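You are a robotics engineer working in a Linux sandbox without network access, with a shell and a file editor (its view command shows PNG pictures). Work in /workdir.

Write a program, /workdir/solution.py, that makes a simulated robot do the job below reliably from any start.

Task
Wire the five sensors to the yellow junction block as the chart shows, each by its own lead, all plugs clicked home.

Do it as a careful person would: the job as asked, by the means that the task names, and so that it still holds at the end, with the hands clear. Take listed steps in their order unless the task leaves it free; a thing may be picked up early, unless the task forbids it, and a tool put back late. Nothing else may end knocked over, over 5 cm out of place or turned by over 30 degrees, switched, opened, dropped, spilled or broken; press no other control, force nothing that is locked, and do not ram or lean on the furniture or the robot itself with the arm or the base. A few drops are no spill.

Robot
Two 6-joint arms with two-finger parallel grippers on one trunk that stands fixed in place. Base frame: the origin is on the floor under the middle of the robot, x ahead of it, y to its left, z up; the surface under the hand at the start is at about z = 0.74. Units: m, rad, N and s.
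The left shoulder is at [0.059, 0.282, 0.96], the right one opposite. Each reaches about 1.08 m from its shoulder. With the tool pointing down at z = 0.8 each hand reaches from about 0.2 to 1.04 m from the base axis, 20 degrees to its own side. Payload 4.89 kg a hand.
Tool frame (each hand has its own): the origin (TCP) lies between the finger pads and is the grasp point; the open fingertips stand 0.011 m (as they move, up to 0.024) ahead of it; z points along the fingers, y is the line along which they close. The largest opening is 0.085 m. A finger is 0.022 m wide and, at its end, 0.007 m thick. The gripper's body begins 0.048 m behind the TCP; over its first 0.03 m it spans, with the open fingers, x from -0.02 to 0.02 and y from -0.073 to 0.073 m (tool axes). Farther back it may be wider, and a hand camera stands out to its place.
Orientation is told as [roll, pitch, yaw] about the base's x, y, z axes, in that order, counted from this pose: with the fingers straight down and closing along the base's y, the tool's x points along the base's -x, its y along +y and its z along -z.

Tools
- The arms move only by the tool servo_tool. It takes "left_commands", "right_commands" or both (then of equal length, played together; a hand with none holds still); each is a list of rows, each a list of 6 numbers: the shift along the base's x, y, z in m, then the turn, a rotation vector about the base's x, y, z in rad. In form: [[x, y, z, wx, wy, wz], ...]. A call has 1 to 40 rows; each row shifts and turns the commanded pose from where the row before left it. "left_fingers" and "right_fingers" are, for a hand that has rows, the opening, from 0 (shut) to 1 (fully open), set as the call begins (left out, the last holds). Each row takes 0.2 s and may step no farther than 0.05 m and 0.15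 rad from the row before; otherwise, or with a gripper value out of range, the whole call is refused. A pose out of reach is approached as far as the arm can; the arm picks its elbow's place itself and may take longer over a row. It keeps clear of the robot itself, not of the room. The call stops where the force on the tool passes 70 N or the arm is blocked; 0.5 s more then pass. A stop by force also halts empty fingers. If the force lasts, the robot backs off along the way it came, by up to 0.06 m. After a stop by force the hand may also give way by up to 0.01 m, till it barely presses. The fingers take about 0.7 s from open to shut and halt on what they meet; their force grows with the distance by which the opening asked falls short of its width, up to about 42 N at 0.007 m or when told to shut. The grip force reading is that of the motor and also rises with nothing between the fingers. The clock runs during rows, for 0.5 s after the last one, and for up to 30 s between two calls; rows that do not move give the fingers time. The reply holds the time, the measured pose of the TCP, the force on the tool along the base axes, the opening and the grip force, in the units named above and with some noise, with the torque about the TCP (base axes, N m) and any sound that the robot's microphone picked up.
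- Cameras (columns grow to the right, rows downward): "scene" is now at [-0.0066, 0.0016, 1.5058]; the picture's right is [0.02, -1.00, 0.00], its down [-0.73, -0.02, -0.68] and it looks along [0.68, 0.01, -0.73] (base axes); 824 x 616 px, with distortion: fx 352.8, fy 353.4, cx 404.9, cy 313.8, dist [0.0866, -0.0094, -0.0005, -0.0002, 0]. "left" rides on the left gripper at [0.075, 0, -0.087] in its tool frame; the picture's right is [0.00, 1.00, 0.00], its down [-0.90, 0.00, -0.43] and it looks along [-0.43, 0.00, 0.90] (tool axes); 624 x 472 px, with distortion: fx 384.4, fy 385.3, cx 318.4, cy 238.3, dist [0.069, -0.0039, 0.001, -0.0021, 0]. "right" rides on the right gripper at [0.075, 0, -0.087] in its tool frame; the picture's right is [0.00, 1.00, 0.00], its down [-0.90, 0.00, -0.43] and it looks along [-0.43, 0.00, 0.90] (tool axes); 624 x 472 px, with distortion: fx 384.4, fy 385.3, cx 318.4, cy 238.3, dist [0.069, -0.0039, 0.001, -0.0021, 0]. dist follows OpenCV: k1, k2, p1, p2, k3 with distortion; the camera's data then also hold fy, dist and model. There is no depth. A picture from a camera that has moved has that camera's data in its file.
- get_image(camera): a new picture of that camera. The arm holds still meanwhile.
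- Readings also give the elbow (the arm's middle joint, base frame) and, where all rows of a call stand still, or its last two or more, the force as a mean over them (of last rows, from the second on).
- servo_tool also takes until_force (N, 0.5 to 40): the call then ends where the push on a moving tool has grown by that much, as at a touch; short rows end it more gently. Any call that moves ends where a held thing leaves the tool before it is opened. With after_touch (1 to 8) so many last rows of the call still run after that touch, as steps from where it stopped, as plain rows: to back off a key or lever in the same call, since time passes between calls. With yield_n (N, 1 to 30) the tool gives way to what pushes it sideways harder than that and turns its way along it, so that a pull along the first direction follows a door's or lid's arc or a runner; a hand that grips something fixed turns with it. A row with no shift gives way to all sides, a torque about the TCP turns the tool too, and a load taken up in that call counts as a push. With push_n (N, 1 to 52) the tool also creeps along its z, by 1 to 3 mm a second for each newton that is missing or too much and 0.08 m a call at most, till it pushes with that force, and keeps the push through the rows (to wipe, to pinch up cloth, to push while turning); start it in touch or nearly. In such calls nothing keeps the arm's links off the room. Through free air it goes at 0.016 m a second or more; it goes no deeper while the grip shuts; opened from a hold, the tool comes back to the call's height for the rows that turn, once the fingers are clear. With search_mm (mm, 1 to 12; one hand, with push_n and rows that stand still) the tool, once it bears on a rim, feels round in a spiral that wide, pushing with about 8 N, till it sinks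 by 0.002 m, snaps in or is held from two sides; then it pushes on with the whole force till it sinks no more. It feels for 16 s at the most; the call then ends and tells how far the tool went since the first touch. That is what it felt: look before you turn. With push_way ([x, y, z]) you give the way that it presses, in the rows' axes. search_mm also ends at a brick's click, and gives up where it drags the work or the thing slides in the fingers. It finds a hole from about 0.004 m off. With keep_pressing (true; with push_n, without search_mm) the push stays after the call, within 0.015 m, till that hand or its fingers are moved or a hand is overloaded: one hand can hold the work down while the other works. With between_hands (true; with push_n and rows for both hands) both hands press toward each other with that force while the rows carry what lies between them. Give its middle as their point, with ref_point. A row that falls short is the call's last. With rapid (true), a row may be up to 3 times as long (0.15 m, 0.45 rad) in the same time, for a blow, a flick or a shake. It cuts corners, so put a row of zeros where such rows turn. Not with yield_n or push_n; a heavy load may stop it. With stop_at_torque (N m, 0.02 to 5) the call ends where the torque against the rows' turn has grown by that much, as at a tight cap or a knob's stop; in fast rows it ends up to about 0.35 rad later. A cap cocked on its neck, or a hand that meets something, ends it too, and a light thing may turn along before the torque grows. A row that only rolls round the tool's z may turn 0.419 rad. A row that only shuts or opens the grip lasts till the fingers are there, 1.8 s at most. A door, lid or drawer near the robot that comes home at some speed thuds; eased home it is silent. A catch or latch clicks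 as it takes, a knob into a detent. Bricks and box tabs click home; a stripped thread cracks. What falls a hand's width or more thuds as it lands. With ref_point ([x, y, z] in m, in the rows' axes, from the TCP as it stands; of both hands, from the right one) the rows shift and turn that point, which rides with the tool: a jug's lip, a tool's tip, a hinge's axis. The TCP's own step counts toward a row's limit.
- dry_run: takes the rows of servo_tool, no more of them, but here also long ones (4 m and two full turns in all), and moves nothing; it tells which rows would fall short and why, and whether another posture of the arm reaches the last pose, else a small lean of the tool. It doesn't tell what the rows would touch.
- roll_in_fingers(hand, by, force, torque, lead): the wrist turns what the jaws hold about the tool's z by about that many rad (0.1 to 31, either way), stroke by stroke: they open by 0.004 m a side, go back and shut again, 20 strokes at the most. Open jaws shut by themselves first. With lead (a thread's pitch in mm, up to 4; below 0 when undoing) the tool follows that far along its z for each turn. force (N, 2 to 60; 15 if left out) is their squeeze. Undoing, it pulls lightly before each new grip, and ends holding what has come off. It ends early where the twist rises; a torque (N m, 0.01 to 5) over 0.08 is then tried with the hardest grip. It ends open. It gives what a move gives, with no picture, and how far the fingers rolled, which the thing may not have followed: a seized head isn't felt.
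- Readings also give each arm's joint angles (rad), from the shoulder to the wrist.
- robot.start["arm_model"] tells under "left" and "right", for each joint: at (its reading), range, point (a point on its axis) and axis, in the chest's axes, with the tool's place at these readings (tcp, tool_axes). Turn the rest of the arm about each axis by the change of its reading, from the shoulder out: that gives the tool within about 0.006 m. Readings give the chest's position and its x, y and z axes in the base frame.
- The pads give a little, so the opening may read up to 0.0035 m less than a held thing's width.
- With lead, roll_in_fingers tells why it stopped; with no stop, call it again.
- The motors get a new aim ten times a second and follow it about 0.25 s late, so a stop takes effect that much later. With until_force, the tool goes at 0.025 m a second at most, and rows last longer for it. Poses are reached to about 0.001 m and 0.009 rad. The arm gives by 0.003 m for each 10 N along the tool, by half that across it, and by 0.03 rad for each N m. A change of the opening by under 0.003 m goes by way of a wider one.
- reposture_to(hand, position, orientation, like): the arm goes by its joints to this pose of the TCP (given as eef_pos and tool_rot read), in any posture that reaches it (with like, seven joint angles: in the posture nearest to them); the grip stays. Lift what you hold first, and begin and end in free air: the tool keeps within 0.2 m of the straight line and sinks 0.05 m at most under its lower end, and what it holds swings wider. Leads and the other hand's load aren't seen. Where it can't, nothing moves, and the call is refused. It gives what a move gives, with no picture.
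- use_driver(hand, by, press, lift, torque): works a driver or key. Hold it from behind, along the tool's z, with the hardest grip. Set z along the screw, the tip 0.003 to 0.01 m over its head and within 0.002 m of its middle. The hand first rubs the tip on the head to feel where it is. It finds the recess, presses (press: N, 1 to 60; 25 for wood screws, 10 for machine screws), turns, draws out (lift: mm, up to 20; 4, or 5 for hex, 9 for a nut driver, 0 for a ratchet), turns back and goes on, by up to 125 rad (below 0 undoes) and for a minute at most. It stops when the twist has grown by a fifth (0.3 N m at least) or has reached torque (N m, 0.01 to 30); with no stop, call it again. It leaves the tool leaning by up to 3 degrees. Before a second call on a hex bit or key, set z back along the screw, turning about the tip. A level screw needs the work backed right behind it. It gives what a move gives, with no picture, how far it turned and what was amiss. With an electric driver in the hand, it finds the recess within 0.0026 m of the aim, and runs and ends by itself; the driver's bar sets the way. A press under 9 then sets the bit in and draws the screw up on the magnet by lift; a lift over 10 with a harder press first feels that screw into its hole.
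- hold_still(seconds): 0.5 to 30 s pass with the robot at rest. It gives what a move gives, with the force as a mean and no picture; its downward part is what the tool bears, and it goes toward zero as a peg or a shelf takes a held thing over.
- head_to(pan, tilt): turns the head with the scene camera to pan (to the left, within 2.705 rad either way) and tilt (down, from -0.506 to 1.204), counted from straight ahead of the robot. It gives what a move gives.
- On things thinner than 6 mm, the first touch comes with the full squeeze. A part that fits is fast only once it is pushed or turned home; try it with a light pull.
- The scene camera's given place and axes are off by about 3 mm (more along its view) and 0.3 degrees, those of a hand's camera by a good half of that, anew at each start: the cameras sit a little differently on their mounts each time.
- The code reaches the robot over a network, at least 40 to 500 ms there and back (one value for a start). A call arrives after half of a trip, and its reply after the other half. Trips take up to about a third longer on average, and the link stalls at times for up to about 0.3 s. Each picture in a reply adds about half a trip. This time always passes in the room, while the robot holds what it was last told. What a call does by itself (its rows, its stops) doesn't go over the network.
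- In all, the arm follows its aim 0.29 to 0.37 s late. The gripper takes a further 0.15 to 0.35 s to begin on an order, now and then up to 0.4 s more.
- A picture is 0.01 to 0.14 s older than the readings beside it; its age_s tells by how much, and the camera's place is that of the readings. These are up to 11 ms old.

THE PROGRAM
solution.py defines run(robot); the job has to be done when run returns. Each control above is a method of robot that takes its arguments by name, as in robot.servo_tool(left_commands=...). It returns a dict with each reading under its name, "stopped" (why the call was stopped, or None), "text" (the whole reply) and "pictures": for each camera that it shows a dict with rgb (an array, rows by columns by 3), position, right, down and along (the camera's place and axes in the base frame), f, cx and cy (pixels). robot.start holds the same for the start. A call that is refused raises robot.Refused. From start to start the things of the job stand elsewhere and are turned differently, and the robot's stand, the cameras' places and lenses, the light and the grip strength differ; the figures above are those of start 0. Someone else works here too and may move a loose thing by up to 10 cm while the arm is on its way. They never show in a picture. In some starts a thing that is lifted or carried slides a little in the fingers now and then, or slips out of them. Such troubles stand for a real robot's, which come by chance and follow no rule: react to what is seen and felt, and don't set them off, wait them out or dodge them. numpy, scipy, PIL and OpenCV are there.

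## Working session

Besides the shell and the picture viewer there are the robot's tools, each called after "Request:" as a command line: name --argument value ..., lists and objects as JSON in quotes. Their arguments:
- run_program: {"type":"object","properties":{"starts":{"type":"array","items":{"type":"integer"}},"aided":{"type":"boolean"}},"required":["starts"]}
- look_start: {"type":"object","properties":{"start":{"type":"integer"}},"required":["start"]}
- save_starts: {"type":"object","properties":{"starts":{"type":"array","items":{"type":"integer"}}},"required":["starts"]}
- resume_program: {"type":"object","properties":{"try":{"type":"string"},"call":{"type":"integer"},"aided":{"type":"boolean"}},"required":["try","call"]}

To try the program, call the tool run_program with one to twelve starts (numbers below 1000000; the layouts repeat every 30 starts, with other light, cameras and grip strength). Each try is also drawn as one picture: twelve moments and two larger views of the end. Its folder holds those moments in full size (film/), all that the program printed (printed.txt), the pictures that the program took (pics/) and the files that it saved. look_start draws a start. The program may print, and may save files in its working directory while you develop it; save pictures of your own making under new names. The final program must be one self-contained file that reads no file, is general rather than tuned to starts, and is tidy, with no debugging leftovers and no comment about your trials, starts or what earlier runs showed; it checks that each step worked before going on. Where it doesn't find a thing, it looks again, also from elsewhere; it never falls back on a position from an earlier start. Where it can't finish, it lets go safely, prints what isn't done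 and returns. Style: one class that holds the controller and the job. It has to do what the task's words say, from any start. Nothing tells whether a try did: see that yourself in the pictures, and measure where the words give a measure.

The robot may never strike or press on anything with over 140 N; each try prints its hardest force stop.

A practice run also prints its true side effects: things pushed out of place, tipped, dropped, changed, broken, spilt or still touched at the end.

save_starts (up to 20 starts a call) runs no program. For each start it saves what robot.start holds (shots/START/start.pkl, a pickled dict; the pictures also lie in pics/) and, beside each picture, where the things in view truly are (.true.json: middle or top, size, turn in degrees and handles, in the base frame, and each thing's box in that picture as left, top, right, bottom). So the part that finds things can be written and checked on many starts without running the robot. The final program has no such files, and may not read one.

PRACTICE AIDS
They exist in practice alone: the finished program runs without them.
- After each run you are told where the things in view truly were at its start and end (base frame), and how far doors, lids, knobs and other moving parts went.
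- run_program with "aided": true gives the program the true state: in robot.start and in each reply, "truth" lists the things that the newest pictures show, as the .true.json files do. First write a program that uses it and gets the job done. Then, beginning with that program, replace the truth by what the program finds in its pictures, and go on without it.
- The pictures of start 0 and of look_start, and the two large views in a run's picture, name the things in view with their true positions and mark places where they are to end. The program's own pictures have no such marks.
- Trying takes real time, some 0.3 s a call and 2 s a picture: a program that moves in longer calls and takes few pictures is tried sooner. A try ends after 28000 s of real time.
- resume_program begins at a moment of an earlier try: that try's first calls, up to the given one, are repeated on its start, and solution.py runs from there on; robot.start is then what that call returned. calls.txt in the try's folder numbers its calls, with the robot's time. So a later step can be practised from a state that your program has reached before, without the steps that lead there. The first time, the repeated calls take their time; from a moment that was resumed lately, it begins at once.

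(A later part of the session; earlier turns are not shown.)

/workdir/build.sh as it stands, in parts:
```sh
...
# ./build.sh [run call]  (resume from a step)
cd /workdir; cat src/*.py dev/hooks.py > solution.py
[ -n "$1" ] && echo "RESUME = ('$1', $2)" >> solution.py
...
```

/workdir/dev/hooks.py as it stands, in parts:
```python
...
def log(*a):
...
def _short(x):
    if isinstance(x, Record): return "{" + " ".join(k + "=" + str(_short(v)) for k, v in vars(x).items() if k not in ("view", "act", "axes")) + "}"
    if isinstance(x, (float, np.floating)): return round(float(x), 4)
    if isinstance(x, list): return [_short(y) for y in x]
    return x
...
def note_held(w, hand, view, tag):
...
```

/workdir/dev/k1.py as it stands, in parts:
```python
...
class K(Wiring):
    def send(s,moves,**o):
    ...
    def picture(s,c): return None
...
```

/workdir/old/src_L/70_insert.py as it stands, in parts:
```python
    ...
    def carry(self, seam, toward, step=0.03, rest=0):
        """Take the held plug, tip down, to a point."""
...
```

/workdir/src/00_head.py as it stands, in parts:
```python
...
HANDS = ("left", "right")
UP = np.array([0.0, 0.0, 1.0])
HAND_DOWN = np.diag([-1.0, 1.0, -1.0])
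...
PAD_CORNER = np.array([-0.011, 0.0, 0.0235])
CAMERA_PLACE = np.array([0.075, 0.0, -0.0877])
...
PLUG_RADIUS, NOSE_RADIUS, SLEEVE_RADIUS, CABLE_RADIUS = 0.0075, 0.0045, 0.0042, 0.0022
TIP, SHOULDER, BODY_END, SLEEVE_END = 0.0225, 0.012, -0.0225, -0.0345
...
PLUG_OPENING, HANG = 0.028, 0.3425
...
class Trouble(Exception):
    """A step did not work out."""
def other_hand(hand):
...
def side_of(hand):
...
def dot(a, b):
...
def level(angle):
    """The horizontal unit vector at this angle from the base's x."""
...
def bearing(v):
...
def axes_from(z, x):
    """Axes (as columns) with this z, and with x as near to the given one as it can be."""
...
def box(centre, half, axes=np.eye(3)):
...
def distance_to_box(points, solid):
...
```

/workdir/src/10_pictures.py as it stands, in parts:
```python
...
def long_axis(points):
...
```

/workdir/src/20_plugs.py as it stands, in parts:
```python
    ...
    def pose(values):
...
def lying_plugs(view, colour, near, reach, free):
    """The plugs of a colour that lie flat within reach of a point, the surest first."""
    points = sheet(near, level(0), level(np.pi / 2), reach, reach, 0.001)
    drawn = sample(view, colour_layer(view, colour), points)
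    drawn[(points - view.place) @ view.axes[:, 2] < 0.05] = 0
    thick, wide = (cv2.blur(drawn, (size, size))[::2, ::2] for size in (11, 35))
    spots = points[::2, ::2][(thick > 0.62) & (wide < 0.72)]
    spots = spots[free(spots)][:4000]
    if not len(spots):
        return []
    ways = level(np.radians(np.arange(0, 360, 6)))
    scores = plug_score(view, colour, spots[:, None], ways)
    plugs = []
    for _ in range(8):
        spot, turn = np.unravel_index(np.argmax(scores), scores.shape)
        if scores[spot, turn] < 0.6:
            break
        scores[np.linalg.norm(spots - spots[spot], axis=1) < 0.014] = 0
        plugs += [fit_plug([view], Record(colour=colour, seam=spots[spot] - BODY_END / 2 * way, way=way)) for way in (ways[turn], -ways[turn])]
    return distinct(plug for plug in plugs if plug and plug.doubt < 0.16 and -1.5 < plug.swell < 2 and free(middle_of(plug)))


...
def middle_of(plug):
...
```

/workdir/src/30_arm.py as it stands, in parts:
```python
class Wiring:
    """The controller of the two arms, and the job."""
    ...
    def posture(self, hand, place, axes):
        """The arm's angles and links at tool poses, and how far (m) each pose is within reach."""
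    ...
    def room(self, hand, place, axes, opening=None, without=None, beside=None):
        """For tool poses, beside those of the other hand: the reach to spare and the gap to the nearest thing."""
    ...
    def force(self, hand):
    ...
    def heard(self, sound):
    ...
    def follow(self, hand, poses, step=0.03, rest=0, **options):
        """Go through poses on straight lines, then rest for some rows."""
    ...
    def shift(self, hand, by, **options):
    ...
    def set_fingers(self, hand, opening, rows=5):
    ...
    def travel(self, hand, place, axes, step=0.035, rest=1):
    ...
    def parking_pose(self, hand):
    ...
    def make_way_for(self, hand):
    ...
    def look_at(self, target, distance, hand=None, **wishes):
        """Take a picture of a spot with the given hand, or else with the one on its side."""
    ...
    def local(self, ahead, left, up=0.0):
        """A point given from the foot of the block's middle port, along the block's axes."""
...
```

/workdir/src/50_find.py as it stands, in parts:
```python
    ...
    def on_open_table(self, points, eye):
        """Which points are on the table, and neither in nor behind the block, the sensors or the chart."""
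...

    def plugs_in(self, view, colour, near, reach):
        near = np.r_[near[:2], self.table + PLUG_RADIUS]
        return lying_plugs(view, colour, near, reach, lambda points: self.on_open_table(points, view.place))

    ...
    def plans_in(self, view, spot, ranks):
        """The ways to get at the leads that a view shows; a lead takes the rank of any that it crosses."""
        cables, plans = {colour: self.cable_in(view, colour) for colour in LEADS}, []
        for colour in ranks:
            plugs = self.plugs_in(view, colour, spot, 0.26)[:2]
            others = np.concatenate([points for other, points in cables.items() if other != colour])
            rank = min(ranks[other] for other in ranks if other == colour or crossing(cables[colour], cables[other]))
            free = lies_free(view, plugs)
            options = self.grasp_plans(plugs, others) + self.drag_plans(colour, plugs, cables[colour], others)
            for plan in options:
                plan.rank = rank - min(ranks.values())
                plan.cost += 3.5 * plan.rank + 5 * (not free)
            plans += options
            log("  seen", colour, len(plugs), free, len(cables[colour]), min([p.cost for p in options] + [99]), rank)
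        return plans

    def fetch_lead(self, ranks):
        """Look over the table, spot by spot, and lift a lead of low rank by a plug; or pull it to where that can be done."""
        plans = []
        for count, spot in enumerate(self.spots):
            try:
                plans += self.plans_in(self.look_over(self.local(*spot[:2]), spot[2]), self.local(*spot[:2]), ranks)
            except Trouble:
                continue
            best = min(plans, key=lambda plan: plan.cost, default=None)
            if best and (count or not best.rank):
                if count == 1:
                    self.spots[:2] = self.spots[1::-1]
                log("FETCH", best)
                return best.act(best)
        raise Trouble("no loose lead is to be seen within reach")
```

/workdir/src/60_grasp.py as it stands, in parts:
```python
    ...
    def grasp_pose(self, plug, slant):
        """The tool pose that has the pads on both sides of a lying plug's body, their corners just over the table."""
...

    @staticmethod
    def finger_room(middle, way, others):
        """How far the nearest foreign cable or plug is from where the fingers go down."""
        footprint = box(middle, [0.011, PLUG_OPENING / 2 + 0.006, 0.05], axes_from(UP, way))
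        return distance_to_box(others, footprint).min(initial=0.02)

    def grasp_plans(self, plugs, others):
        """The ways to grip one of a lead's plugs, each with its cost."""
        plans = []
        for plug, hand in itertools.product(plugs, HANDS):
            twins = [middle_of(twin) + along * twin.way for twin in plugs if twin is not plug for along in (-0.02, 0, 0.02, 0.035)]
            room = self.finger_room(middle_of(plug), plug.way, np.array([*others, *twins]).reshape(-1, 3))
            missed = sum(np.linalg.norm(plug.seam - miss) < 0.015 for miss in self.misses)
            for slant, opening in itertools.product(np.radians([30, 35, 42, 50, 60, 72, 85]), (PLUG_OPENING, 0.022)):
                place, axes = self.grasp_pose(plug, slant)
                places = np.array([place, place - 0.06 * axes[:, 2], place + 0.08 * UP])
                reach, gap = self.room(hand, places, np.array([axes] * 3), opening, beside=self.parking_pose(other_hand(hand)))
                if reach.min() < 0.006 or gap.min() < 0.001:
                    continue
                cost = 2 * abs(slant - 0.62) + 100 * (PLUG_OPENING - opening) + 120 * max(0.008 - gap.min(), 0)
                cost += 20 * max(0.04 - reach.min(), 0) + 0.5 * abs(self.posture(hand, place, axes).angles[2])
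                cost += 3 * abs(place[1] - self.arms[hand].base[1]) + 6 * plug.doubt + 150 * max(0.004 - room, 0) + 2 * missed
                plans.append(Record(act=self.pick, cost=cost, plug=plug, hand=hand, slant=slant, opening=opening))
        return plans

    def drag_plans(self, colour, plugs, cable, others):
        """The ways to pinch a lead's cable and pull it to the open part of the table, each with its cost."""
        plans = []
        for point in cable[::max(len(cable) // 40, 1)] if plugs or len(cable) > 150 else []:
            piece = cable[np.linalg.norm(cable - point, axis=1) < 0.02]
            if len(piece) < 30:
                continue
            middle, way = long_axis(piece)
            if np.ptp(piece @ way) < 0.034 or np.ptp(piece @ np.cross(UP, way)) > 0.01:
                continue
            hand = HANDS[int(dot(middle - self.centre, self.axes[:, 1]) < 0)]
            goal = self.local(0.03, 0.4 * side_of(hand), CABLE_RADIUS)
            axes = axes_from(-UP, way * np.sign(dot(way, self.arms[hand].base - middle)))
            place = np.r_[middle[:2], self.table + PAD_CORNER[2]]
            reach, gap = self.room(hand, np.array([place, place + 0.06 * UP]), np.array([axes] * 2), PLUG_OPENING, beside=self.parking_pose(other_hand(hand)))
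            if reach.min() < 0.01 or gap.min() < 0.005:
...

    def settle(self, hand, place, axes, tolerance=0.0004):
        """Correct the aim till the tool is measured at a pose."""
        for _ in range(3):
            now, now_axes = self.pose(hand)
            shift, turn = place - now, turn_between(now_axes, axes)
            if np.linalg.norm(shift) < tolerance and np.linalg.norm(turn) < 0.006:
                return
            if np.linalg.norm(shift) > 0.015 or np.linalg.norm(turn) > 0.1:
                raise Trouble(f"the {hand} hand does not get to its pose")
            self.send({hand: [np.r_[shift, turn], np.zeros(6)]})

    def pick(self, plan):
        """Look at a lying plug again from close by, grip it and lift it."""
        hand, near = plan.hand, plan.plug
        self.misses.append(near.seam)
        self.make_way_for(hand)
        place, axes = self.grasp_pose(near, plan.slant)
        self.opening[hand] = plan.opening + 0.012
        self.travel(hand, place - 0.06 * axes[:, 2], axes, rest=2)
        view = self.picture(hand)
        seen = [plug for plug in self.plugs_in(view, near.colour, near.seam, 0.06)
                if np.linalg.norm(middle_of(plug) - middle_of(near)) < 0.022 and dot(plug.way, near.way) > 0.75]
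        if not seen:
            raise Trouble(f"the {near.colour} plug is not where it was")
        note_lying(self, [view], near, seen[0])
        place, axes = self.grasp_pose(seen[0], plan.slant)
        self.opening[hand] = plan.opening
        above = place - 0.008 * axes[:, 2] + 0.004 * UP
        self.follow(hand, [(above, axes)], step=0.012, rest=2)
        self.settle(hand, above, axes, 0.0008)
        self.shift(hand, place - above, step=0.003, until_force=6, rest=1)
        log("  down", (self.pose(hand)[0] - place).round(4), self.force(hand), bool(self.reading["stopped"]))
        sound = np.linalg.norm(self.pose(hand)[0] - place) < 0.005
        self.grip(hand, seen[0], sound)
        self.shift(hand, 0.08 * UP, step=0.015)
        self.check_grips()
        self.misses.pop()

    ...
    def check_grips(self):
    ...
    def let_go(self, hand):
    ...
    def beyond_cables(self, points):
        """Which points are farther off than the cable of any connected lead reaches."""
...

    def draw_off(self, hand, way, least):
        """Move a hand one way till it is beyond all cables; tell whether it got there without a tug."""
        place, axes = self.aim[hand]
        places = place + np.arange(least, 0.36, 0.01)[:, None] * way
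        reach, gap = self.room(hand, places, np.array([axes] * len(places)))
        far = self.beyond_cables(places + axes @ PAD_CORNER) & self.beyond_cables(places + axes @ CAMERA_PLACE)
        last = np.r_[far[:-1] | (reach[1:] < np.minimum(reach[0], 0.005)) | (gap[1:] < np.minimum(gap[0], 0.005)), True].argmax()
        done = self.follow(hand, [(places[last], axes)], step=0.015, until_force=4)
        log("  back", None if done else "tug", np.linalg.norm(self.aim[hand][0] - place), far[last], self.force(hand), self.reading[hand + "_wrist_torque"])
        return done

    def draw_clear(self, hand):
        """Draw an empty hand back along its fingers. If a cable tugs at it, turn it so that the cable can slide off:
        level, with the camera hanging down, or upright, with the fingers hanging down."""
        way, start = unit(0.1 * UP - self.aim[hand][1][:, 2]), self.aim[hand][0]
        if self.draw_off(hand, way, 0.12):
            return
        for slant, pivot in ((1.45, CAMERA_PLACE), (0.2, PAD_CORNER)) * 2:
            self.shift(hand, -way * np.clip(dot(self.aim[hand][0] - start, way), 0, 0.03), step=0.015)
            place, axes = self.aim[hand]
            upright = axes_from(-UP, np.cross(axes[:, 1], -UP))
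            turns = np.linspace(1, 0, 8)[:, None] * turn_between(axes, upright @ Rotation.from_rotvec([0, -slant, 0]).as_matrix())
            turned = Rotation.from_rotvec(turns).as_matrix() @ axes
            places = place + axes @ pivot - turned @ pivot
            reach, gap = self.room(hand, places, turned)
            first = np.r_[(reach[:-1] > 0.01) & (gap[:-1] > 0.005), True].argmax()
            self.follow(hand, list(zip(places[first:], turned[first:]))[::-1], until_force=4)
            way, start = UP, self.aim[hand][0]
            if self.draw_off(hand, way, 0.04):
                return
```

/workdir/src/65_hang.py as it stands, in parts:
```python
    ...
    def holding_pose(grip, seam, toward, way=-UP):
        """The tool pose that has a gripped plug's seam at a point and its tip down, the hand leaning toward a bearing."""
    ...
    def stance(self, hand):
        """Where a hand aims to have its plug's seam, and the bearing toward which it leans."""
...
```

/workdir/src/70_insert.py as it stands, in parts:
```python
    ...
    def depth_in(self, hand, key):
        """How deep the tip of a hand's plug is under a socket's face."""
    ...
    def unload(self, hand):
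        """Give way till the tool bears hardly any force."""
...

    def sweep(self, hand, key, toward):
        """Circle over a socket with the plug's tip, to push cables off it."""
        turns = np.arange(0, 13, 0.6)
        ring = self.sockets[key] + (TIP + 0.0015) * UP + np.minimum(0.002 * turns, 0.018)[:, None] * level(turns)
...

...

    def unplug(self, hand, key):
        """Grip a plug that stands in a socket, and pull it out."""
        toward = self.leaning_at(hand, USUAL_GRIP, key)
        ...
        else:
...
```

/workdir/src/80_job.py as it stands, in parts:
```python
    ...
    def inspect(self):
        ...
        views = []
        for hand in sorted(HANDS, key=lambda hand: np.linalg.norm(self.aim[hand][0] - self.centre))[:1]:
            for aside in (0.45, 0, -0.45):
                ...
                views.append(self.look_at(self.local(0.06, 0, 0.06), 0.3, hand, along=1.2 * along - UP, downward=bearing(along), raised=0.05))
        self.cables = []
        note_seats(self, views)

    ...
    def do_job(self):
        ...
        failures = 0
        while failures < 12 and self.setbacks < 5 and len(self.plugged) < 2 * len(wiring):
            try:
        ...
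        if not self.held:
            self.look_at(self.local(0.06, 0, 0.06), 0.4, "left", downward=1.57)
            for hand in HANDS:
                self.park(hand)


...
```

```bash
cd /workdir; python - <<'E'
def sub(f,a,b):
    s=open(f).read(); assert a in s,(f,a); open(f,'w').write(s.replace(a,b,1))
def swap(f,start,end,new):
    s=open(f).read(); i=s.index(start); j=s.index(end,i) if end else len(s); open(f,'w').write(s[:i]+new+s[j:])
swap('src/70_insert.py','    def sweep','    def unplug','''    def sweep(self, hand, key):
        """Feel for a socket's face beside the hole, and stroke outward with the plug's tip to push cables off it."""
        failures, over = self.held[hand].failures, self.aim[hand]
        turn = bearing(self.axes[:, 0]) + 2.1 * failures
        self.shift(hand, 0.01 * level(turn) - 0.009 * UP, step=0.004, until_force=4)
        self.shift(hand, -0.012 * UP, step=0.001, until_force=3)
        depth = self.depth_in(hand, key)
        log("  face", depth)
        if abs(depth - 0.001) < 0.0035:
            middle = np.r_[over[0][:2], self.pose(hand)[0][2] + 0.0015]
            self.shift(hand, 0.0015 * UP)
            for way in level(turn + np.pi * np.array([3, 2, 4, 1, 5, 0]) / 3):
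                places = middle + np.arange(0.015, min(0.03 + 0.012 * failures, 0.07), 0.003)[:, None] * way
                reach, gap = self.room(hand, places, np.array([over[1]] * len(places)))
                last = np.r_[(reach[1:] < 0.005) | (gap[1:] < 0.002), True].argmax()
                done = self.follow(hand, [(middle, over[1]), (places[last], over[1])], until_force=6)
                log("   stroke", np.linalg.norm(places[last] - middle), done)
                self.follow(hand, [(middle, over[1])], step=0.012)
        else:
            self.shift(hand, 0.012 * UP, step=0.004)
            self.follow(hand, [over], step=0.004)

    def push_home(self, hand, key):
        """Push a plug that touches its socket in, feeling round for the hole if need be; tell whether it clicked."""
        grip = self.held[hand]
        if self.depth_in(hand, key) > 0.003:
            self.shift(hand, -0.022 * UP, step=0.001, until_force=22)
        if not self.heard("snap") and self.depth_in(hand, key) < 0.006:
            tip = self.aim[hand][1] @ (grip.seam + TIP * grip.way)
            self.send({hand: [np.zeros(6)] * 5}, push_n=25, search_mm=7, push_way=[0, 0, -1], ref_point=tip.tolist())
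            log("  searched", self.heard("snap"), self.depth_in(hand, key), self.force(hand))
            if not self.heard("snap") and np.linalg.norm((self.stance(hand)[0] - self.sockets[key])[:2]) < 0.01:
                self.unload(hand)
                self.shift(hand, -0.012 * UP, step=0.001, until_force=22)
        return self.heard("snap")

    def plug_in(self, hand, key, toward):
        """Push a hand's plug into a socket till it clicks, try it with a light pull, and let go."""
        grip, over = self.held[hand], self.sockets[key] + (TIP + 0.016) * UP
        self.carry({hand: (over, toward)}, step=0.012, rest=2)
        self.settle(hand, *self.holding_pose(grip, over, toward))
        note_held(self, hand, self.picture(hand), "over")
        if grip.failures:
            self.sweep(hand, key)
            note_held(self, hand, self.picture(hand), "swept")
        if self.depth_in(hand, key) < -0.008:
            self.shift(hand, -0.012 * UP, step=0.004, until_force=6)
        self.shift(hand, -0.015 * UP, step=0.001, until_force=6)
        log("  touch", round(self.depth_in(hand, key), 4), self.force(hand))
        self.check_grips()
        clicked = self.heard("snap") or self.push_home(hand, key)
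        log("  push", clicked, round(self.depth_in(hand, key), 4), self.force(hand), (self.stance(hand)[0] - self.sockets[key])[:2].round(4))
        self.unload(hand)
        if not clicked or self.shift(hand, 0.008 * UP, step=0.001, until_force=4) or self.heard("pop"):
            grip.failures += 1
            grip.sound = grip.failures < 5
            self.shift(hand, 0.03 * UP, step=0.003)
            raise Trouble(f"the {grip.colour} plug did not click home")
        self.unload(hand)
        self.plugged[key] = grip.colour
        self.let_go(hand)

''')
swap('src/60_grasp.py','    @staticmethod\n    def finger_room','    def settle','''    @staticmethod
    def finger_room(middle, way, others, opening=PLUG_OPENING):
        """How far the nearest of some points is from where the fingers go down."""
        footprint = box(middle, [0.014, opening / 2 + 0.006, 0.05], axes_from(UP, way))
        return distance_to_box(np.reshape(others, (-1, 3)), footprint).min(initial=0.02)

    def grasp_plans(self, plugs, others):
        """The ways to grip one of a lead's plugs, each with its cost."""
        plans = []
        for plug, opening in itertools.product(plugs, (PLUG_OPENING, 0.022)):
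            middle = middle_of(plug) - 0.003 * plug.way
            twin = [twin.seam + along * twin.way for twin in plugs if twin is not plug for along in np.linspace(BODY_END, SHOULDER, 5)]
            if self.finger_room(middle, plug.way, twin, opening) < PLUG_RADIUS - 0.001:
                continue
            cost = 100 * (PLUG_OPENING - opening) + 6 * plug.doubt + 150 * max(0.004 - self.finger_room(middle, plug.way, others, opening), 0)
            cost += 4 * sum(np.linalg.norm(plug.seam - miss) < 0.015 for miss in self.misses)
            for hand, slant in itertools.product(HANDS, np.radians([30, 35, 42, 50, 60, 72, 85])):
                place, axes = self.grasp_pose(plug, slant)
                places = np.array([place, place - 0.06 * axes[:, 2], place + 0.08 * UP])
                reach, gap = self.room(hand, places, np.array([axes] * 3), opening, beside=self.parking_pose(other_hand(hand)))
                if reach.min() > 0.006 and gap.min() > 0.001:
                    awkward = 2 * abs(slant - 0.62) + 120 * max(0.008 - gap.min(), 0) + 20 * max(0.04 - reach.min(), 0)
                    awkward += 0.5 * abs(self.posture(hand, place, axes).angles[2]) + 3 * abs(place[1] - self.arms[hand].base[1])
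                    plans.append(Record(act=self.pick, cost=cost + awkward, plug=plug, hand=hand, slant=slant, opening=opening))
        return plans

    def laying_plans(self, colour, plugs, cable, others):
        """The ways to pinch a lead's cable near one end and lay it out on the open table, each with its cost."""
        plans = []
        for point in cable[::max(len(cable) // 40, 1)] if plugs or len(cable) > 150 else []:
            piece = cable[np.linalg.norm(cable - point, axis=1) < 0.02]
            if len(piece) < 30:
                continue
            middle, way = long_axis(piece)
            if np.ptp(piece @ way) < 0.034 or np.ptp(piece @ np.cross(UP, way)) > 0.01:
                continue
            hand = HANDS[int(dot(middle - self.centre, self.axes[:, 1]) < 0)]
            axes = axes_from(-UP, way * np.sign(dot(way, self.arms[hand].base - middle)))
            place = np.r_[middle[:2], self.table + PAD_CORNER[2]]
            reach, gap = self.room(hand, np.array([place, place + 0.06 * UP]), np.array([axes] * 2), PLUG_OPENING, beside=self.parking_pose(other_hand(hand)))
            if reach.min() < 0.01 or gap.min() < 0.005:
                continue
            cost = 7 + 150 * max(0.006 - self.finger_room(middle, way, others), 0)
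            cost += 20 * min([abs(np.linalg.norm(plug.seam - middle) - 0.09) for plug in plugs] + [0.15])
            cost += 2 * sum(np.linalg.norm(middle - miss) < 0.04 for miss in self.misses)
            plans.append(Record(act=self.lay_out, cost=cost, colour=colour, hand=hand, place=place, axes=axes, others=others))
        return plans

    def lay_out(self, plan):
        """Pinch a cable, lift it till its long end hangs, and lay it down in a line that leads away from the block."""
        hand, side = plan.hand, side_of(plan.hand)
        spots = [self.local(ahead, side * left) for ahead in (-0.02, -0.07, 0.03, 0.08) for left in (0.28, 0.34)]
        spot = max(spots, key=lambda spot: np.linalg.norm(plan.others - spot, axis=1).min(initial=0.05))
        self.misses.append(plan.place - PAD_CORNER[2] * UP)
        self.make_way_for(hand)
        self.opening[hand] = PLUG_OPENING
        self.travel(hand, plan.place + 0.05 * UP, plan.axes)
        self.follow(hand, [(plan.place + 0.006 * UP, plan.axes)], step=0.012, rest=1)
        self.shift(hand, -0.009 * UP, step=0.001, until_force=3)
        self.shift(hand, 0.0012 * UP)
        self.set_fingers(hand, 0.0, rows=6)
        pinched = 0.0005 < self.reading[hand + "_width"] < 0.007
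        log("  pinch", self.reading[hand + "_width"], self.pose(hand)[0] - plan.place, spot - self.centre)
        self.shift(hand, 0.04 * UP, step=0.01)
        if pinched:
            self.travel(hand, spot + 0.35 * UP, HAND_DOWN, step=0.012, rest=8)
            course = [spot + side * left * self.axes[:, 1] + high * UP for left, high in ((0.02, 0.3), (0.16, 0.16), (0.22, 0.05))]
            self.follow(hand, [(point, HAND_DOWN) for point in course], step=0.012)
        self.set_fingers(hand, 0.05)
        self.shift(hand, 0.08 * UP, step=0.015)
        if not pinched:
            raise Trouble(f"the {plan.colour} cable was not pinched")

''')
sub('src/50_find.py','self.drag_plans','self.laying_plans')
sub('src/50_find.py','or pull it to where that can be done','or lay it out so that this can be done')
sub('src/50_find.py','''    def plugs_in(self, view, colour, near, reach):
        near = np.r_[near[:2], self.table + PLUG_RADIUS]
        return lying_plugs(view, colour, near, reach, lambda points: self.on_open_table(points, view.place))''','''    def plugs_in(self, view, colour, near, reach, doubt):
        near = np.r_[near[:2], self.table + PLUG_RADIUS]
        plugs = lying_plugs(view, colour, near, reach, lambda points: self.on_open_table(points, view.place))
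        return [plug for plug in plugs if plug.doubt < doubt and -1.5 < plug.swell < 13 * doubt]''')
sub('src/50_find.py','self.plugs_in(view, colour, spot, 0.26)[:2]','self.plugs_in(view, colour, spot, 0.26, doubt=0.16)[:2]')
sub('src/60_grasp.py','self.plugs_in(view, near.colour, near.seam, 0.06)','self.plugs_in(view, near.colour, near.seam, 0.06, doubt=0.3)')
sub('src/20_plugs.py','if plug and plug.doubt < 0.16 and -1.5 < plug.swell < 2 and free(middle_of(plug)))','if plug and free(middle_of(plug)))')
swap('src/60_grasp.py','    def draw_off','    def draw_clear','''    def draw_off(self, hand, way, least):
        """Move a hand one way till it is beyond all cables; tell whether it got there without a tug."""
        (place, axes), steps = self.aim[hand], np.arange(0, 0.36, 0.01)
        places = place + steps[:, None] * way
        reach, gap = self.room(hand, places, np.array([axes] * len(places)))
        far = (steps >= least) & self.beyond_cables(places + axes @ PAD_CORNER) & self.beyond_cables(places + axes @ CAMERA_PLACE)
        last = np.r_[far[:-1] | (reach[1:] < min(reach[0], 0.005)) | (gap[1:] < min(gap[0], 0.005) - 0.008), True].argmax()
        done = self.follow(hand, [(places[last], axes)], step=0.015, until_force=4)
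        log("  back", None if done else "tug", np.linalg.norm(self.aim[hand][0] - place), far[last], self.force(hand), self.reading[hand + "_wrist_torque"])
        return done

''')
swap('src/80_job.py','''        for hand in sorted(HANDS, key=lambda hand: np.linalg.norm(self.aim''','''        self.cables = []
        note_seats''','''        for hand, aside in (("left", -0.8), ("left", -0.2), ("right", 0.7)):
            along = level(bearing(self.axes[:, 0]) + aside)
            views.append(self.look_at(self.local(0.055, 0, 0.06), 0.32, hand, along=1.3 * along - UP, downward=bearing(-along), within=0.4))
''')
sub('src/80_job.py','failures < 12 and self.setbacks < 5','failures < 24 and self.setbacks < 8')
sub('src/80_job.py','''            self.look_at(self.local(0.06, 0, 0.06), 0.4, "left", downward=1.57)
''','')
sub('dev/hooks.py','not in ("view", "act", "axes")','not in ("view", "act", "axes", "others")')
E
cat > dev/extra.py <<'E'
_fetch = Wiring.fetch_lead
def fetch_lead(w, ranks):
    return _fetch(w, {c: dict(green=0, blue=0, red=0, orange=1, black=2)[c] for c in ranks})
Wiring.fetch_lead = fetch_lead
E
./build.sh; grep -n "hanging" src/*.py | grep self.hanging
```

```text
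1601 solution.py
```

Request:
run_program --starts '[13,15,17,21,25,27,28,29,18,23,24,45]' --aided true

```text
start 13: the program ran to its end; ended at 1075 s after 392 calls; force stops 0; side effects: none; picture: runs/028_start13/film.png
truly, at the start (base frame, m): green lead middle [0.742, 0.417, 0.743]; green plug middle [0.654, 0.324, 0.747], turned 147.0 degrees; green plug middle [0.695, 0.298, 0.747], turned -32.0 degrees; orange lead middle [0.81, -0.251, 0.743]; orange plug middle [0.848, -0.128, 0.747], turned -28.0 degrees; orange plug middle [0.891, -0.151, 0.747], turned -28.0 degrees; black lead middle [0.848, 0.303, 0.743]; black plug middle [0.82, 0.178, 0.747], turned 179.0 degrees; black plug middle [0.868, 0.177, 0.747], turned -1.0 degrees; blue lead middle [0.685, -0.307, 0.743]; blue plug middle [0.681, -0.178, 0.747], turned -9.0 degrees; blue plug middle [0.729, -0.186, 0.747], turned 171.0 degrees; red lead middle [0.839, 0.387, 0.745]; red plug middle [0.794, 0.266, 0.747], turned 171.0 degrees; red plug middle [0.842, 0.259, 0.747], turned 169.0 degrees
truly, at the end (base frame, m): green lead middle [0.883, 0.042, 0.828]; green plug middle [0.766, -0.006, 0.789], turned 42.0 degrees; green plug middle [0.899, 0.162, 0.819], turned 94.0 degrees; orange lead middle [0.83, 0.075, 0.825]; orange plug middle [0.9, 0.107, 0.819], turned 49.0 degrees; orange plug middle [0.766, 0.162, 0.789], turned -3.0 degrees; black lead middle [0.844, -0.017, 0.81]; black plug middle [0.9, 0.049, 0.819], turned 92.0 degrees; black plug middle [0.766, -0.062, 0.789], turned 27.0 degrees; blue lead middle [0.869, 0.09, 0.833]; blue plug middle [0.766, 0.106, 0.789], turned 61.0 degrees; blue plug middle [0.9, -0.005, 0.819], turned 87.0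 degrees; red lead middle [0.882, 0.033, 0.817]; red plug middle [0.9, -0.062, 0.819], turned 127.0 degrees; red plug middle [0.766, 0.05, 0.789], turned 136.0 degrees
plugged 10 t 1074.6

start 15: the program ran to its end; ended at 1052 s after 401 calls; force stops 0; side effects: none; picture: runs/028_start15/film.png
truly, at the start (base frame, m): green lead middle [0.661, 0.258, 0.743]; green plug middle [0.579, 0.159, 0.747], turned 150.0 degrees; green plug middle [0.621, 0.136, 0.747], turned -29.0 degrees; orange lead middle [0.899, -0.387, 0.743]; orange plug middle [0.885, -0.259, 0.747], turned -4.0 degrees; orange plug middle [0.932, -0.263, 0.747], turned -4.0 degrees; black lead middle [0.825, 0.256, 0.744]; black plug middle [0.801, 0.13, 0.747], turned 177.0 degrees; black plug middle [0.844, 0.131, 0.747], turned 179.0 degrees; blue lead middle [0.603, -0.295, 0.743]; blue plug middle [0.595, -0.167, 0.747], turned -7.0 degrees; blue plug middle [0.642, -0.173, 0.747], turned 173.0 degrees; red lead middle [0.791, 0.282, 0.744]; red plug middle [0.709, 0.184, 0.747], turned 152.0 degrees; red plug middle [0.735, 0.169, 0.747], turned -37.0 degrees
truly, at the end (base frame, m): green lead middle [0.81, -0.03, 0.807]; green plug middle [0.85, 0.062, 0.819], turned 98.0 degrees; green plug middle [0.716, -0.106, 0.789], turned -13.0 degrees; orange lead middle [0.773, -0.035, 0.857]; orange plug middle [0.716, 0.062, 0.789], turned 9.0 degrees; orange plug middle [0.85, 0.006, 0.819], turned -178.0 degrees; black lead middle [0.752, -0.065, 0.82]; black plug middle [0.716, -0.162, 0.789], turned 172.0 degrees; black plug middle [0.85, -0.05, 0.819], turned 136.0 degrees; blue lead middle [0.802, -0.034, 0.813]; blue plug middle [0.85, -0.106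, 0.819], turned 90.0 degrees; blue plug middle [0.716, 0.006, 0.789], turned 167.0 degrees; red lead middle [0.832, -0.069, 0.82]; red plug middle [0.85, -0.161, 0.819], turned 180.0 degrees; red plug middle [0.716, -0.05, 0.789], turned -24.0 degrees
plugged 10 t 1051.5

start 17: the program ran to its end; ended at 1218 s after 450 calls; force stops 0; side effects: none; picture: runs/028_start17/film.png
truly, at the start (base frame, m): green lead middle [0.525, 0.389, 0.743]; green plug middle [0.556, 0.264, 0.747], turned -155.0 degrees; green plug middle [0.6, 0.285, 0.747], turned 25.0 degrees; orange lead middle [0.788, -0.313, 0.743]; orange plug middle [0.714, -0.208, 0.747], turned 25.0 degrees; orange plug middle [0.758, -0.188, 0.747], turned 25.0 degrees; black lead middle [0.732, 0.284, 0.743]; black plug middle [0.712, 0.157, 0.747], turned -178.0 degrees; black plug middle [0.76, 0.159, 0.747], turned 2.0 degrees; blue lead middle [0.497, -0.26, 0.741]; blue plug middle [0.54, -0.139, 0.747], turned -31.0 degrees; blue plug middle [0.581, -0.163, 0.747], turned -31.0 degrees; red lead middle [0.641, 0.428, 0.743]; red plug middle [0.683, 0.307, 0.747], turned -150.0 degrees; red plug middle [0.725, 0.33, 0.747], turned 30.0 degrees
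truly, at the end (base frame, m): green lead middle [0.788, 0.039, 0.827]; green plug middle [0.667, -0.006, 0.789], turned 22.0 degrees; green plug middle [0.8, 0.162, 0.819], turned 78.0 degrees; orange lead middle [0.71, 0.072, 0.83]; orange plug middle [0.666, 0.162, 0.789], turned 11.0 degrees; orange plug middle [0.8, 0.106, 0.819], turned 135.0 degrees; black lead middle [0.776, -0.012, 0.846]; black plug middle [0.666, -0.062, 0.789], turned -64.0 degrees; black plug middle [0.8, 0.05, 0.819], turned -95.0 degrees; blue lead middle [0.785, 0.093, 0.829]; blue plug middle [0.667, 0.105, 0.789], turned 130.0 degrees; blue plug middle [0.8, -0.006, 0.819], turned 104.0 degrees; red lead middle [0.78, 0.037, 0.818]; red plug middle [0.801, -0.061, 0.819], turned 125.0 degrees; red plug middle [0.665, 0.05, 0.789], turned 133.0 degrees
plugged 10 t 1218.4

start 21: the program ran to its end; ended at 1159 s after 398 calls; force stops 0; side effects: none; picture: runs/028_start21/film.png
truly, at the start (base frame, m): green lead middle [0.527, 0.347, 0.743]; green plug middle [0.572, 0.227, 0.747], turned -149.0 degrees; green plug middle [0.613, 0.252, 0.747], turned 32.0 degrees; orange lead middle [0.854, -0.301, 0.743]; orange plug middle [0.791, -0.189, 0.747], turned 19.0 degrees; orange plug middle [0.836, -0.174, 0.747], turned 19.0 degrees; black lead middle [0.827, 0.439, 0.743]; black plug middle [0.786, 0.318, 0.747], turned 172.0 degrees; black plug middle [0.834, 0.311, 0.747], turned -8.0 degrees; blue lead middle [0.72, -0.322, 0.743]; blue plug middle [0.647, -0.216, 0.747], turned 24.0 degrees; blue plug middle [0.691, -0.197, 0.747], turned -156.0 degrees; red lead middle [0.659, 0.384, 0.743]; red plug middle [0.69, 0.259, 0.747], turned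 -156.0 degrees; red plug middle [0.734, 0.279, 0.747], turned 25.0 degrees
truly, at the end (base frame, m): green lead middle [0.777, 0.057, 0.817]; green plug middle [0.666, -0.006, 0.789], turned 62.0 degrees; green plug middle [0.799, 0.162, 0.819], turned 104.0 degrees; orange lead middle [0.709, 0.071, 0.836]; orange plug middle [0.666, 0.162, 0.789], turned -6.0 degrees; orange plug middle [0.8, 0.106, 0.819], turned 111.0 degrees; black lead middle [0.75, -0.022, 0.819]; black plug middle [0.8, 0.049, 0.819], turned 95.0 degrees; black plug middle [0.666, -0.062, 0.789], turned 18.0 degrees; blue lead middle [0.752, 0.084, 0.808]; blue plug middle [0.8, -0.006, 0.819], turned 99.0 degrees; blue plug middle [0.666, 0.106, 0.789], turned -154.0 degrees; red lead middle [0.78, 0.039, 0.814]; red plug middle [0.8, -0.062, 0.819], turned 179.0 degrees; red plug middle [0.666, 0.05, 0.789], turned 163.0 degrees
plugged 10 t 1158.3

start 25: the program ran to its end; ended at 1517 s after 574 calls; force stops 0; side effects: none; picture: runs/028_start25/film.png
truly, at the start (base frame, m): green lead middle [0.664, 0.302, 0.743]; green plug middle [0.616, 0.183, 0.747], turned 168.0 degrees; green plug middle [0.663, 0.174, 0.747], turned -11.0 degrees; orange lead middle [0.804, -0.34, 0.745]; orange plug middle [0.792, -0.213, 0.748], turned -170.0 degrees; orange plug middle [0.84, -0.216, 0.747], turned 174.0 degrees; black lead middle [1.016, 0.367, 0.743]; black plug middle [0.933, 0.268, 0.747], turned 150.0 degrees; black plug middle [0.975, 0.245, 0.747], turned -29.0 degrees; blue lead middle [0.75, -0.284, 0.743]; blue plug middle [0.661, -0.19, 0.747], turned 34.0 degrees; blue plug middle [0.702, -0.165, 0.747], turned -146.0 degrees; red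 lead middle [0.764, 0.386, 0.743]; red plug middle [0.723, 0.264, 0.747], turned 172.0 degrees; red plug middle [0.771, 0.258, 0.747], turned -7.0 degrees
truly, at the end (base frame, m): green lead middle [0.885, 0.055, 0.828]; green plug middle [0.766, -0.006, 0.789], turned 41.0 degrees; green plug middle [0.9, 0.162, 0.819], turned 107.0 degrees; orange lead middle [0.819, 0.067, 0.84]; orange plug middle [0.899, 0.106, 0.82], turned 12.0 degrees; orange plug middle [0.766, 0.162, 0.789], turned 21.0 degrees; black lead middle [0.8, 0.037, 0.816]; black plug middle [0.9, 0.05, 0.819], turned -70.0 degrees; black plug middle [0.766, -0.062, 0.789], turned 43.0 degrees; blue lead middle [0.849, 0.085, 0.818]; blue plug middle [0.901, -0.006, 0.819], turned 176.0 degrees; blue plug middle [0.766, 0.106, 0.789], turned -100.0 degrees; red lead middle [0.882, 0.033, 0.816]; red plug middle [0.9, -0.061, 0.819], turned 130.0 degrees; red plug middle [0.766, 0.05, 0.789], turned 136.0 degrees
plugged 10 t 1517.1

start 27: the program ran to its end; ended at 1162 s after 425 calls; force stops 0; side effects: none; picture: runs/028_start27/film.png
truly, at the start (base frame, m): green lead middle [0.623, 0.235, 0.743]; green plug middle [0.551, 0.129, 0.747], turned 156.0 degrees; green plug middle [0.595, 0.11, 0.747], turned -23.0 degrees; orange lead middle [0.721, -0.441, 0.743]; orange plug middle [0.732, -0.312, 0.747], turned -16.0 degrees; orange plug middle [0.778, -0.326, 0.747], turned -16.0 degrees; black lead middle [0.776, 0.166, 0.744]; black plug middle [0.723, 0.049, 0.747], turned -15.0 degrees; black plug middle [0.77, 0.037, 0.747], turned -15.0 degrees; blue lead middle [0.544, -0.432, 0.743]; blue plug middle [0.538, -0.304, 0.747], turned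 -8.0 degrees; blue plug middle [0.585, -0.311, 0.747], turned 172.0 degrees; red lead middle [0.747, 0.261, 0.743]; red plug middle [0.702, 0.14, 0.747], turned 170.0 degrees; red plug middle [0.749, 0.132, 0.747], turned -9.0 degrees
truly, at the end (base frame, m): green lead middle [0.763, -0.1, 0.816]; green plug middle [0.8, 0.012, 0.819], turned 90.0 degrees; green plug middle [0.666, -0.156, 0.789], turned -39.0 degrees; orange lead middle [0.711, -0.056, 0.845]; orange plug middle [0.8, -0.044, 0.819], turned 72.0 degrees; orange plug middle [0.667, 0.012, 0.789], turned -169.0 degrees; black lead middle [0.752, -0.182, 0.809]; black plug middle [0.8, -0.1, 0.819], turned 103.0 degrees; black plug middle [0.666, -0.212, 0.789], turned -27.0 degrees; blue lead middle [0.78, -0.045, 0.852]; blue plug middle [0.667, -0.044, 0.789], turned 129.0 degrees; blue plug middle [0.8, -0.156, 0.819], turned 97.0 degrees; red lead middle [0.783, -0.116, 0.819]; red plug middle [0.8, -0.212, 0.819], turned 71.0 degrees; red plug middle [0.666, -0.1, 0.789], turned 131.0 degrees
plugged 10 t 1162.2

start 28: the program ran to its end; ended at 976 s after 361 calls; force stops 0; side effects: none; picture: runs/028_start28/film.png
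truly, at the start (base frame, m): green lead middle [0.712, 0.368, 0.743]; green plug middle [0.665, 0.249, 0.747], turned 169.0 degrees; green plug middle [0.712, 0.24, 0.747], turned -11.0 degrees; orange lead middle [0.819, -0.308, 0.745]; orange plug middle [0.837, -0.185, 0.747], turned -1.0 degrees; orange plug middle [0.88, -0.204, 0.749], turned 164.0 degrees; black lead middle [0.962, 0.42, 0.743]; black plug middle [0.889, 0.314, 0.747], turned 156.0 degrees; black plug middle [0.933, 0.295, 0.747], turned -23.0 degrees; blue lead middle [0.734, -0.253, 0.743]; blue plug middle [0.658, -0.149, 0.747], turned 26.0 degrees; blue plug middle [0.702, -0.129, 0.747], turned 25.0 degrees; red lead middle [0.849, 0.395, 0.743]; red plug middle [0.784, 0.284, 0.747], turned 160.0 degrees; red plug middle [0.83, 0.268, 0.747], turned -19.0 degrees
truly, at the end (base frame, m): green lead middle [0.872, 0.054, 0.83]; green plug middle [0.766, -0.006, 0.789], turned 52.0 degrees; green plug middle [0.9, 0.162, 0.819], turned 105.0 degrees; orange lead middle [0.853, 0.167, 0.811]; orange plug middle [0.9, 0.105, 0.819], turned 166.0 degrees; orange plug middle [0.766, 0.163, 0.789], turned -134.0 degrees; black lead middle [0.877, -0.043, 0.822]; black plug middle [0.9, 0.05, 0.819], turned 112.0 degrees; black plug middle [0.766, -0.062, 0.789], turned -30.0 degrees; blue lead middle [0.85, 0.069, 0.811]; blue plug middle [0.9, -0.007, 0.819], turned 100.0 degrees; blue plug middle [0.766, 0.106, 0.789], turned -160.0 degrees; red lead middle [0.855, 0.012, 0.805]; red plug middle [0.767, 0.049, 0.789], turned 141.0 degrees; red plug middle [0.9, -0.063, 0.819], turned 59.0 degrees
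plugged 10 t 975.8

start 29: the program ran to its end; ended at 938 s after 358 calls; force stops 0; side effects: none; picture: runs/028_start29/film.png
truly, at the start (base frame, m): green lead middle [0.587, 0.237, 0.743]; green plug middle [0.529, 0.122, 0.747], turned 163.0 degrees; green plug middle [0.575, 0.109, 0.747], turned -16.0 degrees; orange lead middle [0.767, -0.386, 0.743]; orange plug middle [0.721, -0.266, 0.747], turned 10.0 degrees; orange plug middle [0.769, -0.258, 0.747], turned 10.0 degrees; black lead middle [0.877, 0.356, 0.743]; black plug middle [0.786, 0.265, 0.747], turned 145.0 degrees; black plug middle [0.826, 0.238, 0.747], turned -34.0 degrees; blue lead middle [0.606, -0.345, 0.743]; blue plug middle [0.591, -0.217, 0.747], turned -4.0 degrees; blue plug middle [0.639, -0.22, 0.747], turned 176.0 degrees; red lead middle [0.718, 0.306, 0.743]; red plug middle [0.712, 0.177, 0.747], turned -172.0 degrees; red plug middle [0.76, 0.184, 0.747], turned 8.0 degrees
truly, at the end (base frame, m): green lead middle [0.762, 0.001, 0.817]; green plug middle [0.8, 0.112, 0.819], turned 100.0 degrees; green plug middle [0.666, -0.056, 0.789], turned -46.0 degrees; orange lead middle [0.721, 0.016, 0.858]; orange plug middle [0.666, 0.112, 0.789], turned 6.0 degrees; orange plug middle [0.8, 0.056, 0.819], turned -175.0 degrees; black lead middle [0.746, -0.07, 0.809]; black plug middle [0.8, 0.0, 0.819], turned 94.0 degrees; black plug middle [0.666, -0.112, 0.789], turned 11.0 degrees; blue lead middle [0.782, 0.052, 0.848]; blue plug middle [0.666, 0.056, 0.789], turned 145.0 degrees; blue plug middle [0.801, -0.056, 0.819], turned 83.0 degrees; red lead middle [0.781, -0.01, 0.817]; red plug middle [0.8, -0.112, 0.819], turned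 113.0 degrees; red plug middle [0.666, 0.0, 0.789], turned 145.0 degrees
plugged 10 t 937.8

start 18: the program ran to its end; ended at 1141 s after 426 calls; force stops 0; side effects: none; picture: runs/028_start18/film.png
truly, at the start (base frame, m): green lead middle [0.476, 0.303, 0.744]; green plug middle [0.426, 0.184, 0.747], turned 168.0 degrees; green plug middle [0.473, 0.175, 0.747], turned 170.0 degrees; orange lead middle [0.702, -0.403, 0.743]; orange plug middle [0.681, -0.276, 0.747], turned -1.0 degrees; orange plug middle [0.729, -0.277, 0.747], turned -1.0 degrees; black lead middle [0.677, 0.318, 0.743]; black plug middle [0.649, 0.193, 0.747], turned 178.0 degrees; black plug middle [0.697, 0.191, 0.747], turned -2.0 degrees; blue lead middle [0.389, -0.292, 0.74]; blue plug middle [0.428, -0.169, 0.747], turned -29.0 degrees; blue plug middle [0.47, -0.193, 0.747], turned -29.0 degrees; red lead middle [0.514, 0.283, 0.745]; red plug middle [0.55, 0.16, 0.747], turned 25.0 degrees; red plug middle [0.592, 0.181, 0.747], turned 27.0 degrees; wiring chart middle [0.886, 0.052, 0.873], turned -89.0 degrees
truly, at the end (base frame, m): green lead middle [0.687, -0.056, 0.835]; green plug middle [0.7, 0.063, 0.819], turned -93.0 degrees; green plug middle [0.566, -0.106, 0.789], turned 178.0 degrees; orange lead middle [0.611, -0.024, 0.828]; orange plug middle [0.566, 0.062, 0.789], turned 51.0 degrees; orange plug middle [0.7, 0.005, 0.819], turned 132.0 degrees; black lead middle [0.65, -0.125, 0.81]; black plug middle [0.7, -0.05, 0.819], turned 75.0 degrees; black plug middle [0.566, -0.162, 0.789], turned 0.0 degrees; blue lead middle [0.611, -0.069, 0.825]; blue plug middle [0.567, 0.006, 0.789], turned 12.0 degrees; blue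 plug middle [0.7, -0.105, 0.819], turned 89.0 degrees; red lead middle [0.684, -0.07, 0.812]; red plug middle [0.7, -0.162, 0.819], turned 107.0 degrees; red plug middle [0.566, -0.05, 0.789], turned 155.0 degrees
plugged 10 t 1141.2

start 23: the program ran to its end; ended at 1262 s after 444 calls; force stops 0; side effects: none; picture: runs/028_start23/film.png
truly, at the start (base frame, m): green lead middle [0.393, 0.176, 0.74]; green plug middle [0.429, 0.052, 0.747], turned -152.0 degrees; green plug middle [0.471, 0.074, 0.747], turned -152.0 degrees; orange lead middle [0.645, -0.407, 0.743]; orange plug middle [0.584, -0.294, 0.747], turned 17.0 degrees; orange plug middle [0.63, -0.28, 0.747], turned 18.0 degrees; black lead middle [0.666, 0.303, 0.745]; black plug middle [0.67, 0.175, 0.747], turned -166.0 degrees; black plug middle [0.717, 0.184, 0.747], turned -166.0 degrees; blue lead middle [0.391, -0.402, 0.74]; blue plug middle [0.448, -0.287, 0.747], turned -38.0 degrees; blue plug middle [0.486, -0.316, 0.747], turned -38.0 degrees; red lead middle [0.591, 0.329, 0.744]; red plug middle [0.528, 0.208, 0.747], turned 161.0 degrees; red plug middle [0.578, 0.209, 0.747], turned -22.0 degrees; wiring chart middle [0.911, -0.065, 0.873], turned -81.0 degrees
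truly, at the end (base frame, m): green lead middle [0.603, 0.008, 0.818]; green plug middle [0.566, -0.106, 0.789], turned -162.0 degrees; green plug middle [0.7, 0.062, 0.819], turned 72.0 degrees; orange lead middle [0.619, -0.029, 0.854]; orange plug middle [0.566, 0.062, 0.789], turned 32.0 degrees; orange plug middle [0.7, 0.006, 0.819], turned -140.0 degrees; black lead middle [0.602, -0.056, 0.831]; black plug middle [0.7, -0.05, 0.819], turned 171.0 degrees; black plug middle [0.566, -0.162, 0.789], turned 162.0 degrees; blue lead middle [0.674, -0.011, 0.847]; blue plug middle [0.567, 0.006, 0.789], turned 82.0 degrees; blue plug middle [0.7, -0.106, 0.819], turned -144.0 degrees; red lead middle [0.683, -0.061, 0.861]; red plug middle [0.7, -0.162, 0.819], turned 44.0 degrees; red plug middle [0.566, -0.05, 0.789], turned 148.0 degrees
plugged 10 t 1261.5

start 24: the program ran to its end; ended at 1349 s after 544 calls; force stops 0; side effects: none; picture: runs/028_start24/film.png
truly, at the start (base frame, m): green lead middle [0.471, 0.348, 0.743]; green plug middle [0.47, 0.22, 0.747], turned -170.0 degrees; green plug middle [0.518, 0.229, 0.747], turned 11.0 degrees; orange lead middle [0.692, -0.253, 0.743]; orange plug middle [0.705, -0.125, 0.747], turned -16.0 degrees; orange plug middle [0.751, -0.139, 0.747], turned -16.0 degrees; black lead middle [0.697, 0.447, 0.744]; black plug middle [0.712, 0.323, 0.747], turned 20.0 degrees; black plug middle [0.762, 0.331, 0.747], turned 18.0 degrees; blue lead middle [0.617, -0.247, 0.743]; blue plug middle [0.601, -0.12, 0.747], turned -3.0 degrees; blue plug middle [0.649, -0.123, 0.747], turned 176.0 degrees; red lead middle [0.635, 0.434, 0.744]; red plug middle [0.607, 0.309, 0.747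], turned 178.0 degrees; red plug middle [0.656, 0.307, 0.747], turned -1.0 degrees
truly, at the end (base frame, m): green lead middle [0.733, 0.104, 0.821]; green plug middle [0.616, 0.044, 0.789], turned 38.0 degrees; green plug middle [0.75, 0.212, 0.819], turned 101.0 degrees; orange lead middle [0.681, 0.138, 0.815]; orange plug middle [0.751, 0.157, 0.819], turned 11.0 degrees; orange plug middle [0.616, 0.212, 0.789], turned 36.0 degrees; black lead middle [0.699, 0.075, 0.821]; black plug middle [0.75, 0.099, 0.819], turned -88.0 degrees; black plug middle [0.616, -0.012, 0.789], turned -51.0 degrees; blue lead middle [0.698, 0.099, 0.829]; blue plug middle [0.616, 0.156, 0.789], turned 180.0 degrees; blue plug middle [0.75, 0.045, 0.819], turned -106.0 degrees; red lead middle [0.73, 0.091, 0.811]; red plug middle [0.75, -0.012, 0.819], turned 166.0 degrees; red plug middle [0.616, 0.1, 0.789], turned 143.0 degrees
plugged 10 t 1348.5

start 45: the program ran to its end; ended at 2021 s after 809 calls; force stops 0; side effects: blue lead a is still touched; blue lead b is still touched; picture: runs/028_start45/film.png
truly, at the start (base frame, m): green lead middle [0.661, 0.257, 0.743]; green plug middle [0.579, 0.159, 0.747], turned 150.0 degrees; green plug middle [0.621, 0.136, 0.747], turned -29.0 degrees; orange lead middle [0.899, -0.387, 0.743]; orange plug middle [0.884, -0.259, 0.747], turned -4.0 degrees; orange plug middle [0.932, -0.263, 0.747], turned -4.0 degrees; black lead middle [0.825, 0.256, 0.744]; black plug middle [0.801, 0.129, 0.747], turned 177.0 degrees; black plug middle [0.844, 0.131, 0.747], turned 179.0 degrees; blue lead middle [0.603, -0.295, 0.743]; blue plug middle [0.595, -0.167, 0.747], turned -7.0 degrees;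 blue plug middle [0.642, -0.173, 0.747], turned 173.0 degrees; red lead middle [0.792, 0.281, 0.744]; red plug middle [0.709, 0.184, 0.747], turned 152.0 degrees; red plug middle [0.735, 0.169, 0.747], turned -37.0 degrees
truly, at the end (base frame, m): green lead middle [0.834, -0.054, 0.832]; green plug middle [0.717, -0.106, 0.789], turned 22.0 degrees; orange lead middle [0.899, -0.387, 0.743]; orange plug middle [0.884, -0.259, 0.747], turned -4.0 degrees; orange plug middle [0.932, -0.263, 0.747], turned -4.0 degrees; black lead middle [0.752, -0.063, 0.823]; black plug middle [0.716, -0.162, 0.789], turned 167.0 degrees; black plug middle [0.85, -0.049, 0.819], turned 135.0 degrees; blue lead middle [0.717, -0.073, 0.908]; blue plug middle [0.849, -0.106, 0.849], turned -164.0 degrees; blue plug middle [0.652, -0.011, 0.957], turned 120.0 degrees; red lead middle [0.83, -0.071, 0.827]; red plug middle [0.716, -0.05, 0.789], turned -22.0 degrees; red plug middle [0.85, -0.163, 0.819], turned -104.0 degrees; wiring chart middle [1.028, 0.07, 0.873], turned -92.0 degrees
plugged 6 t 2021.1
```

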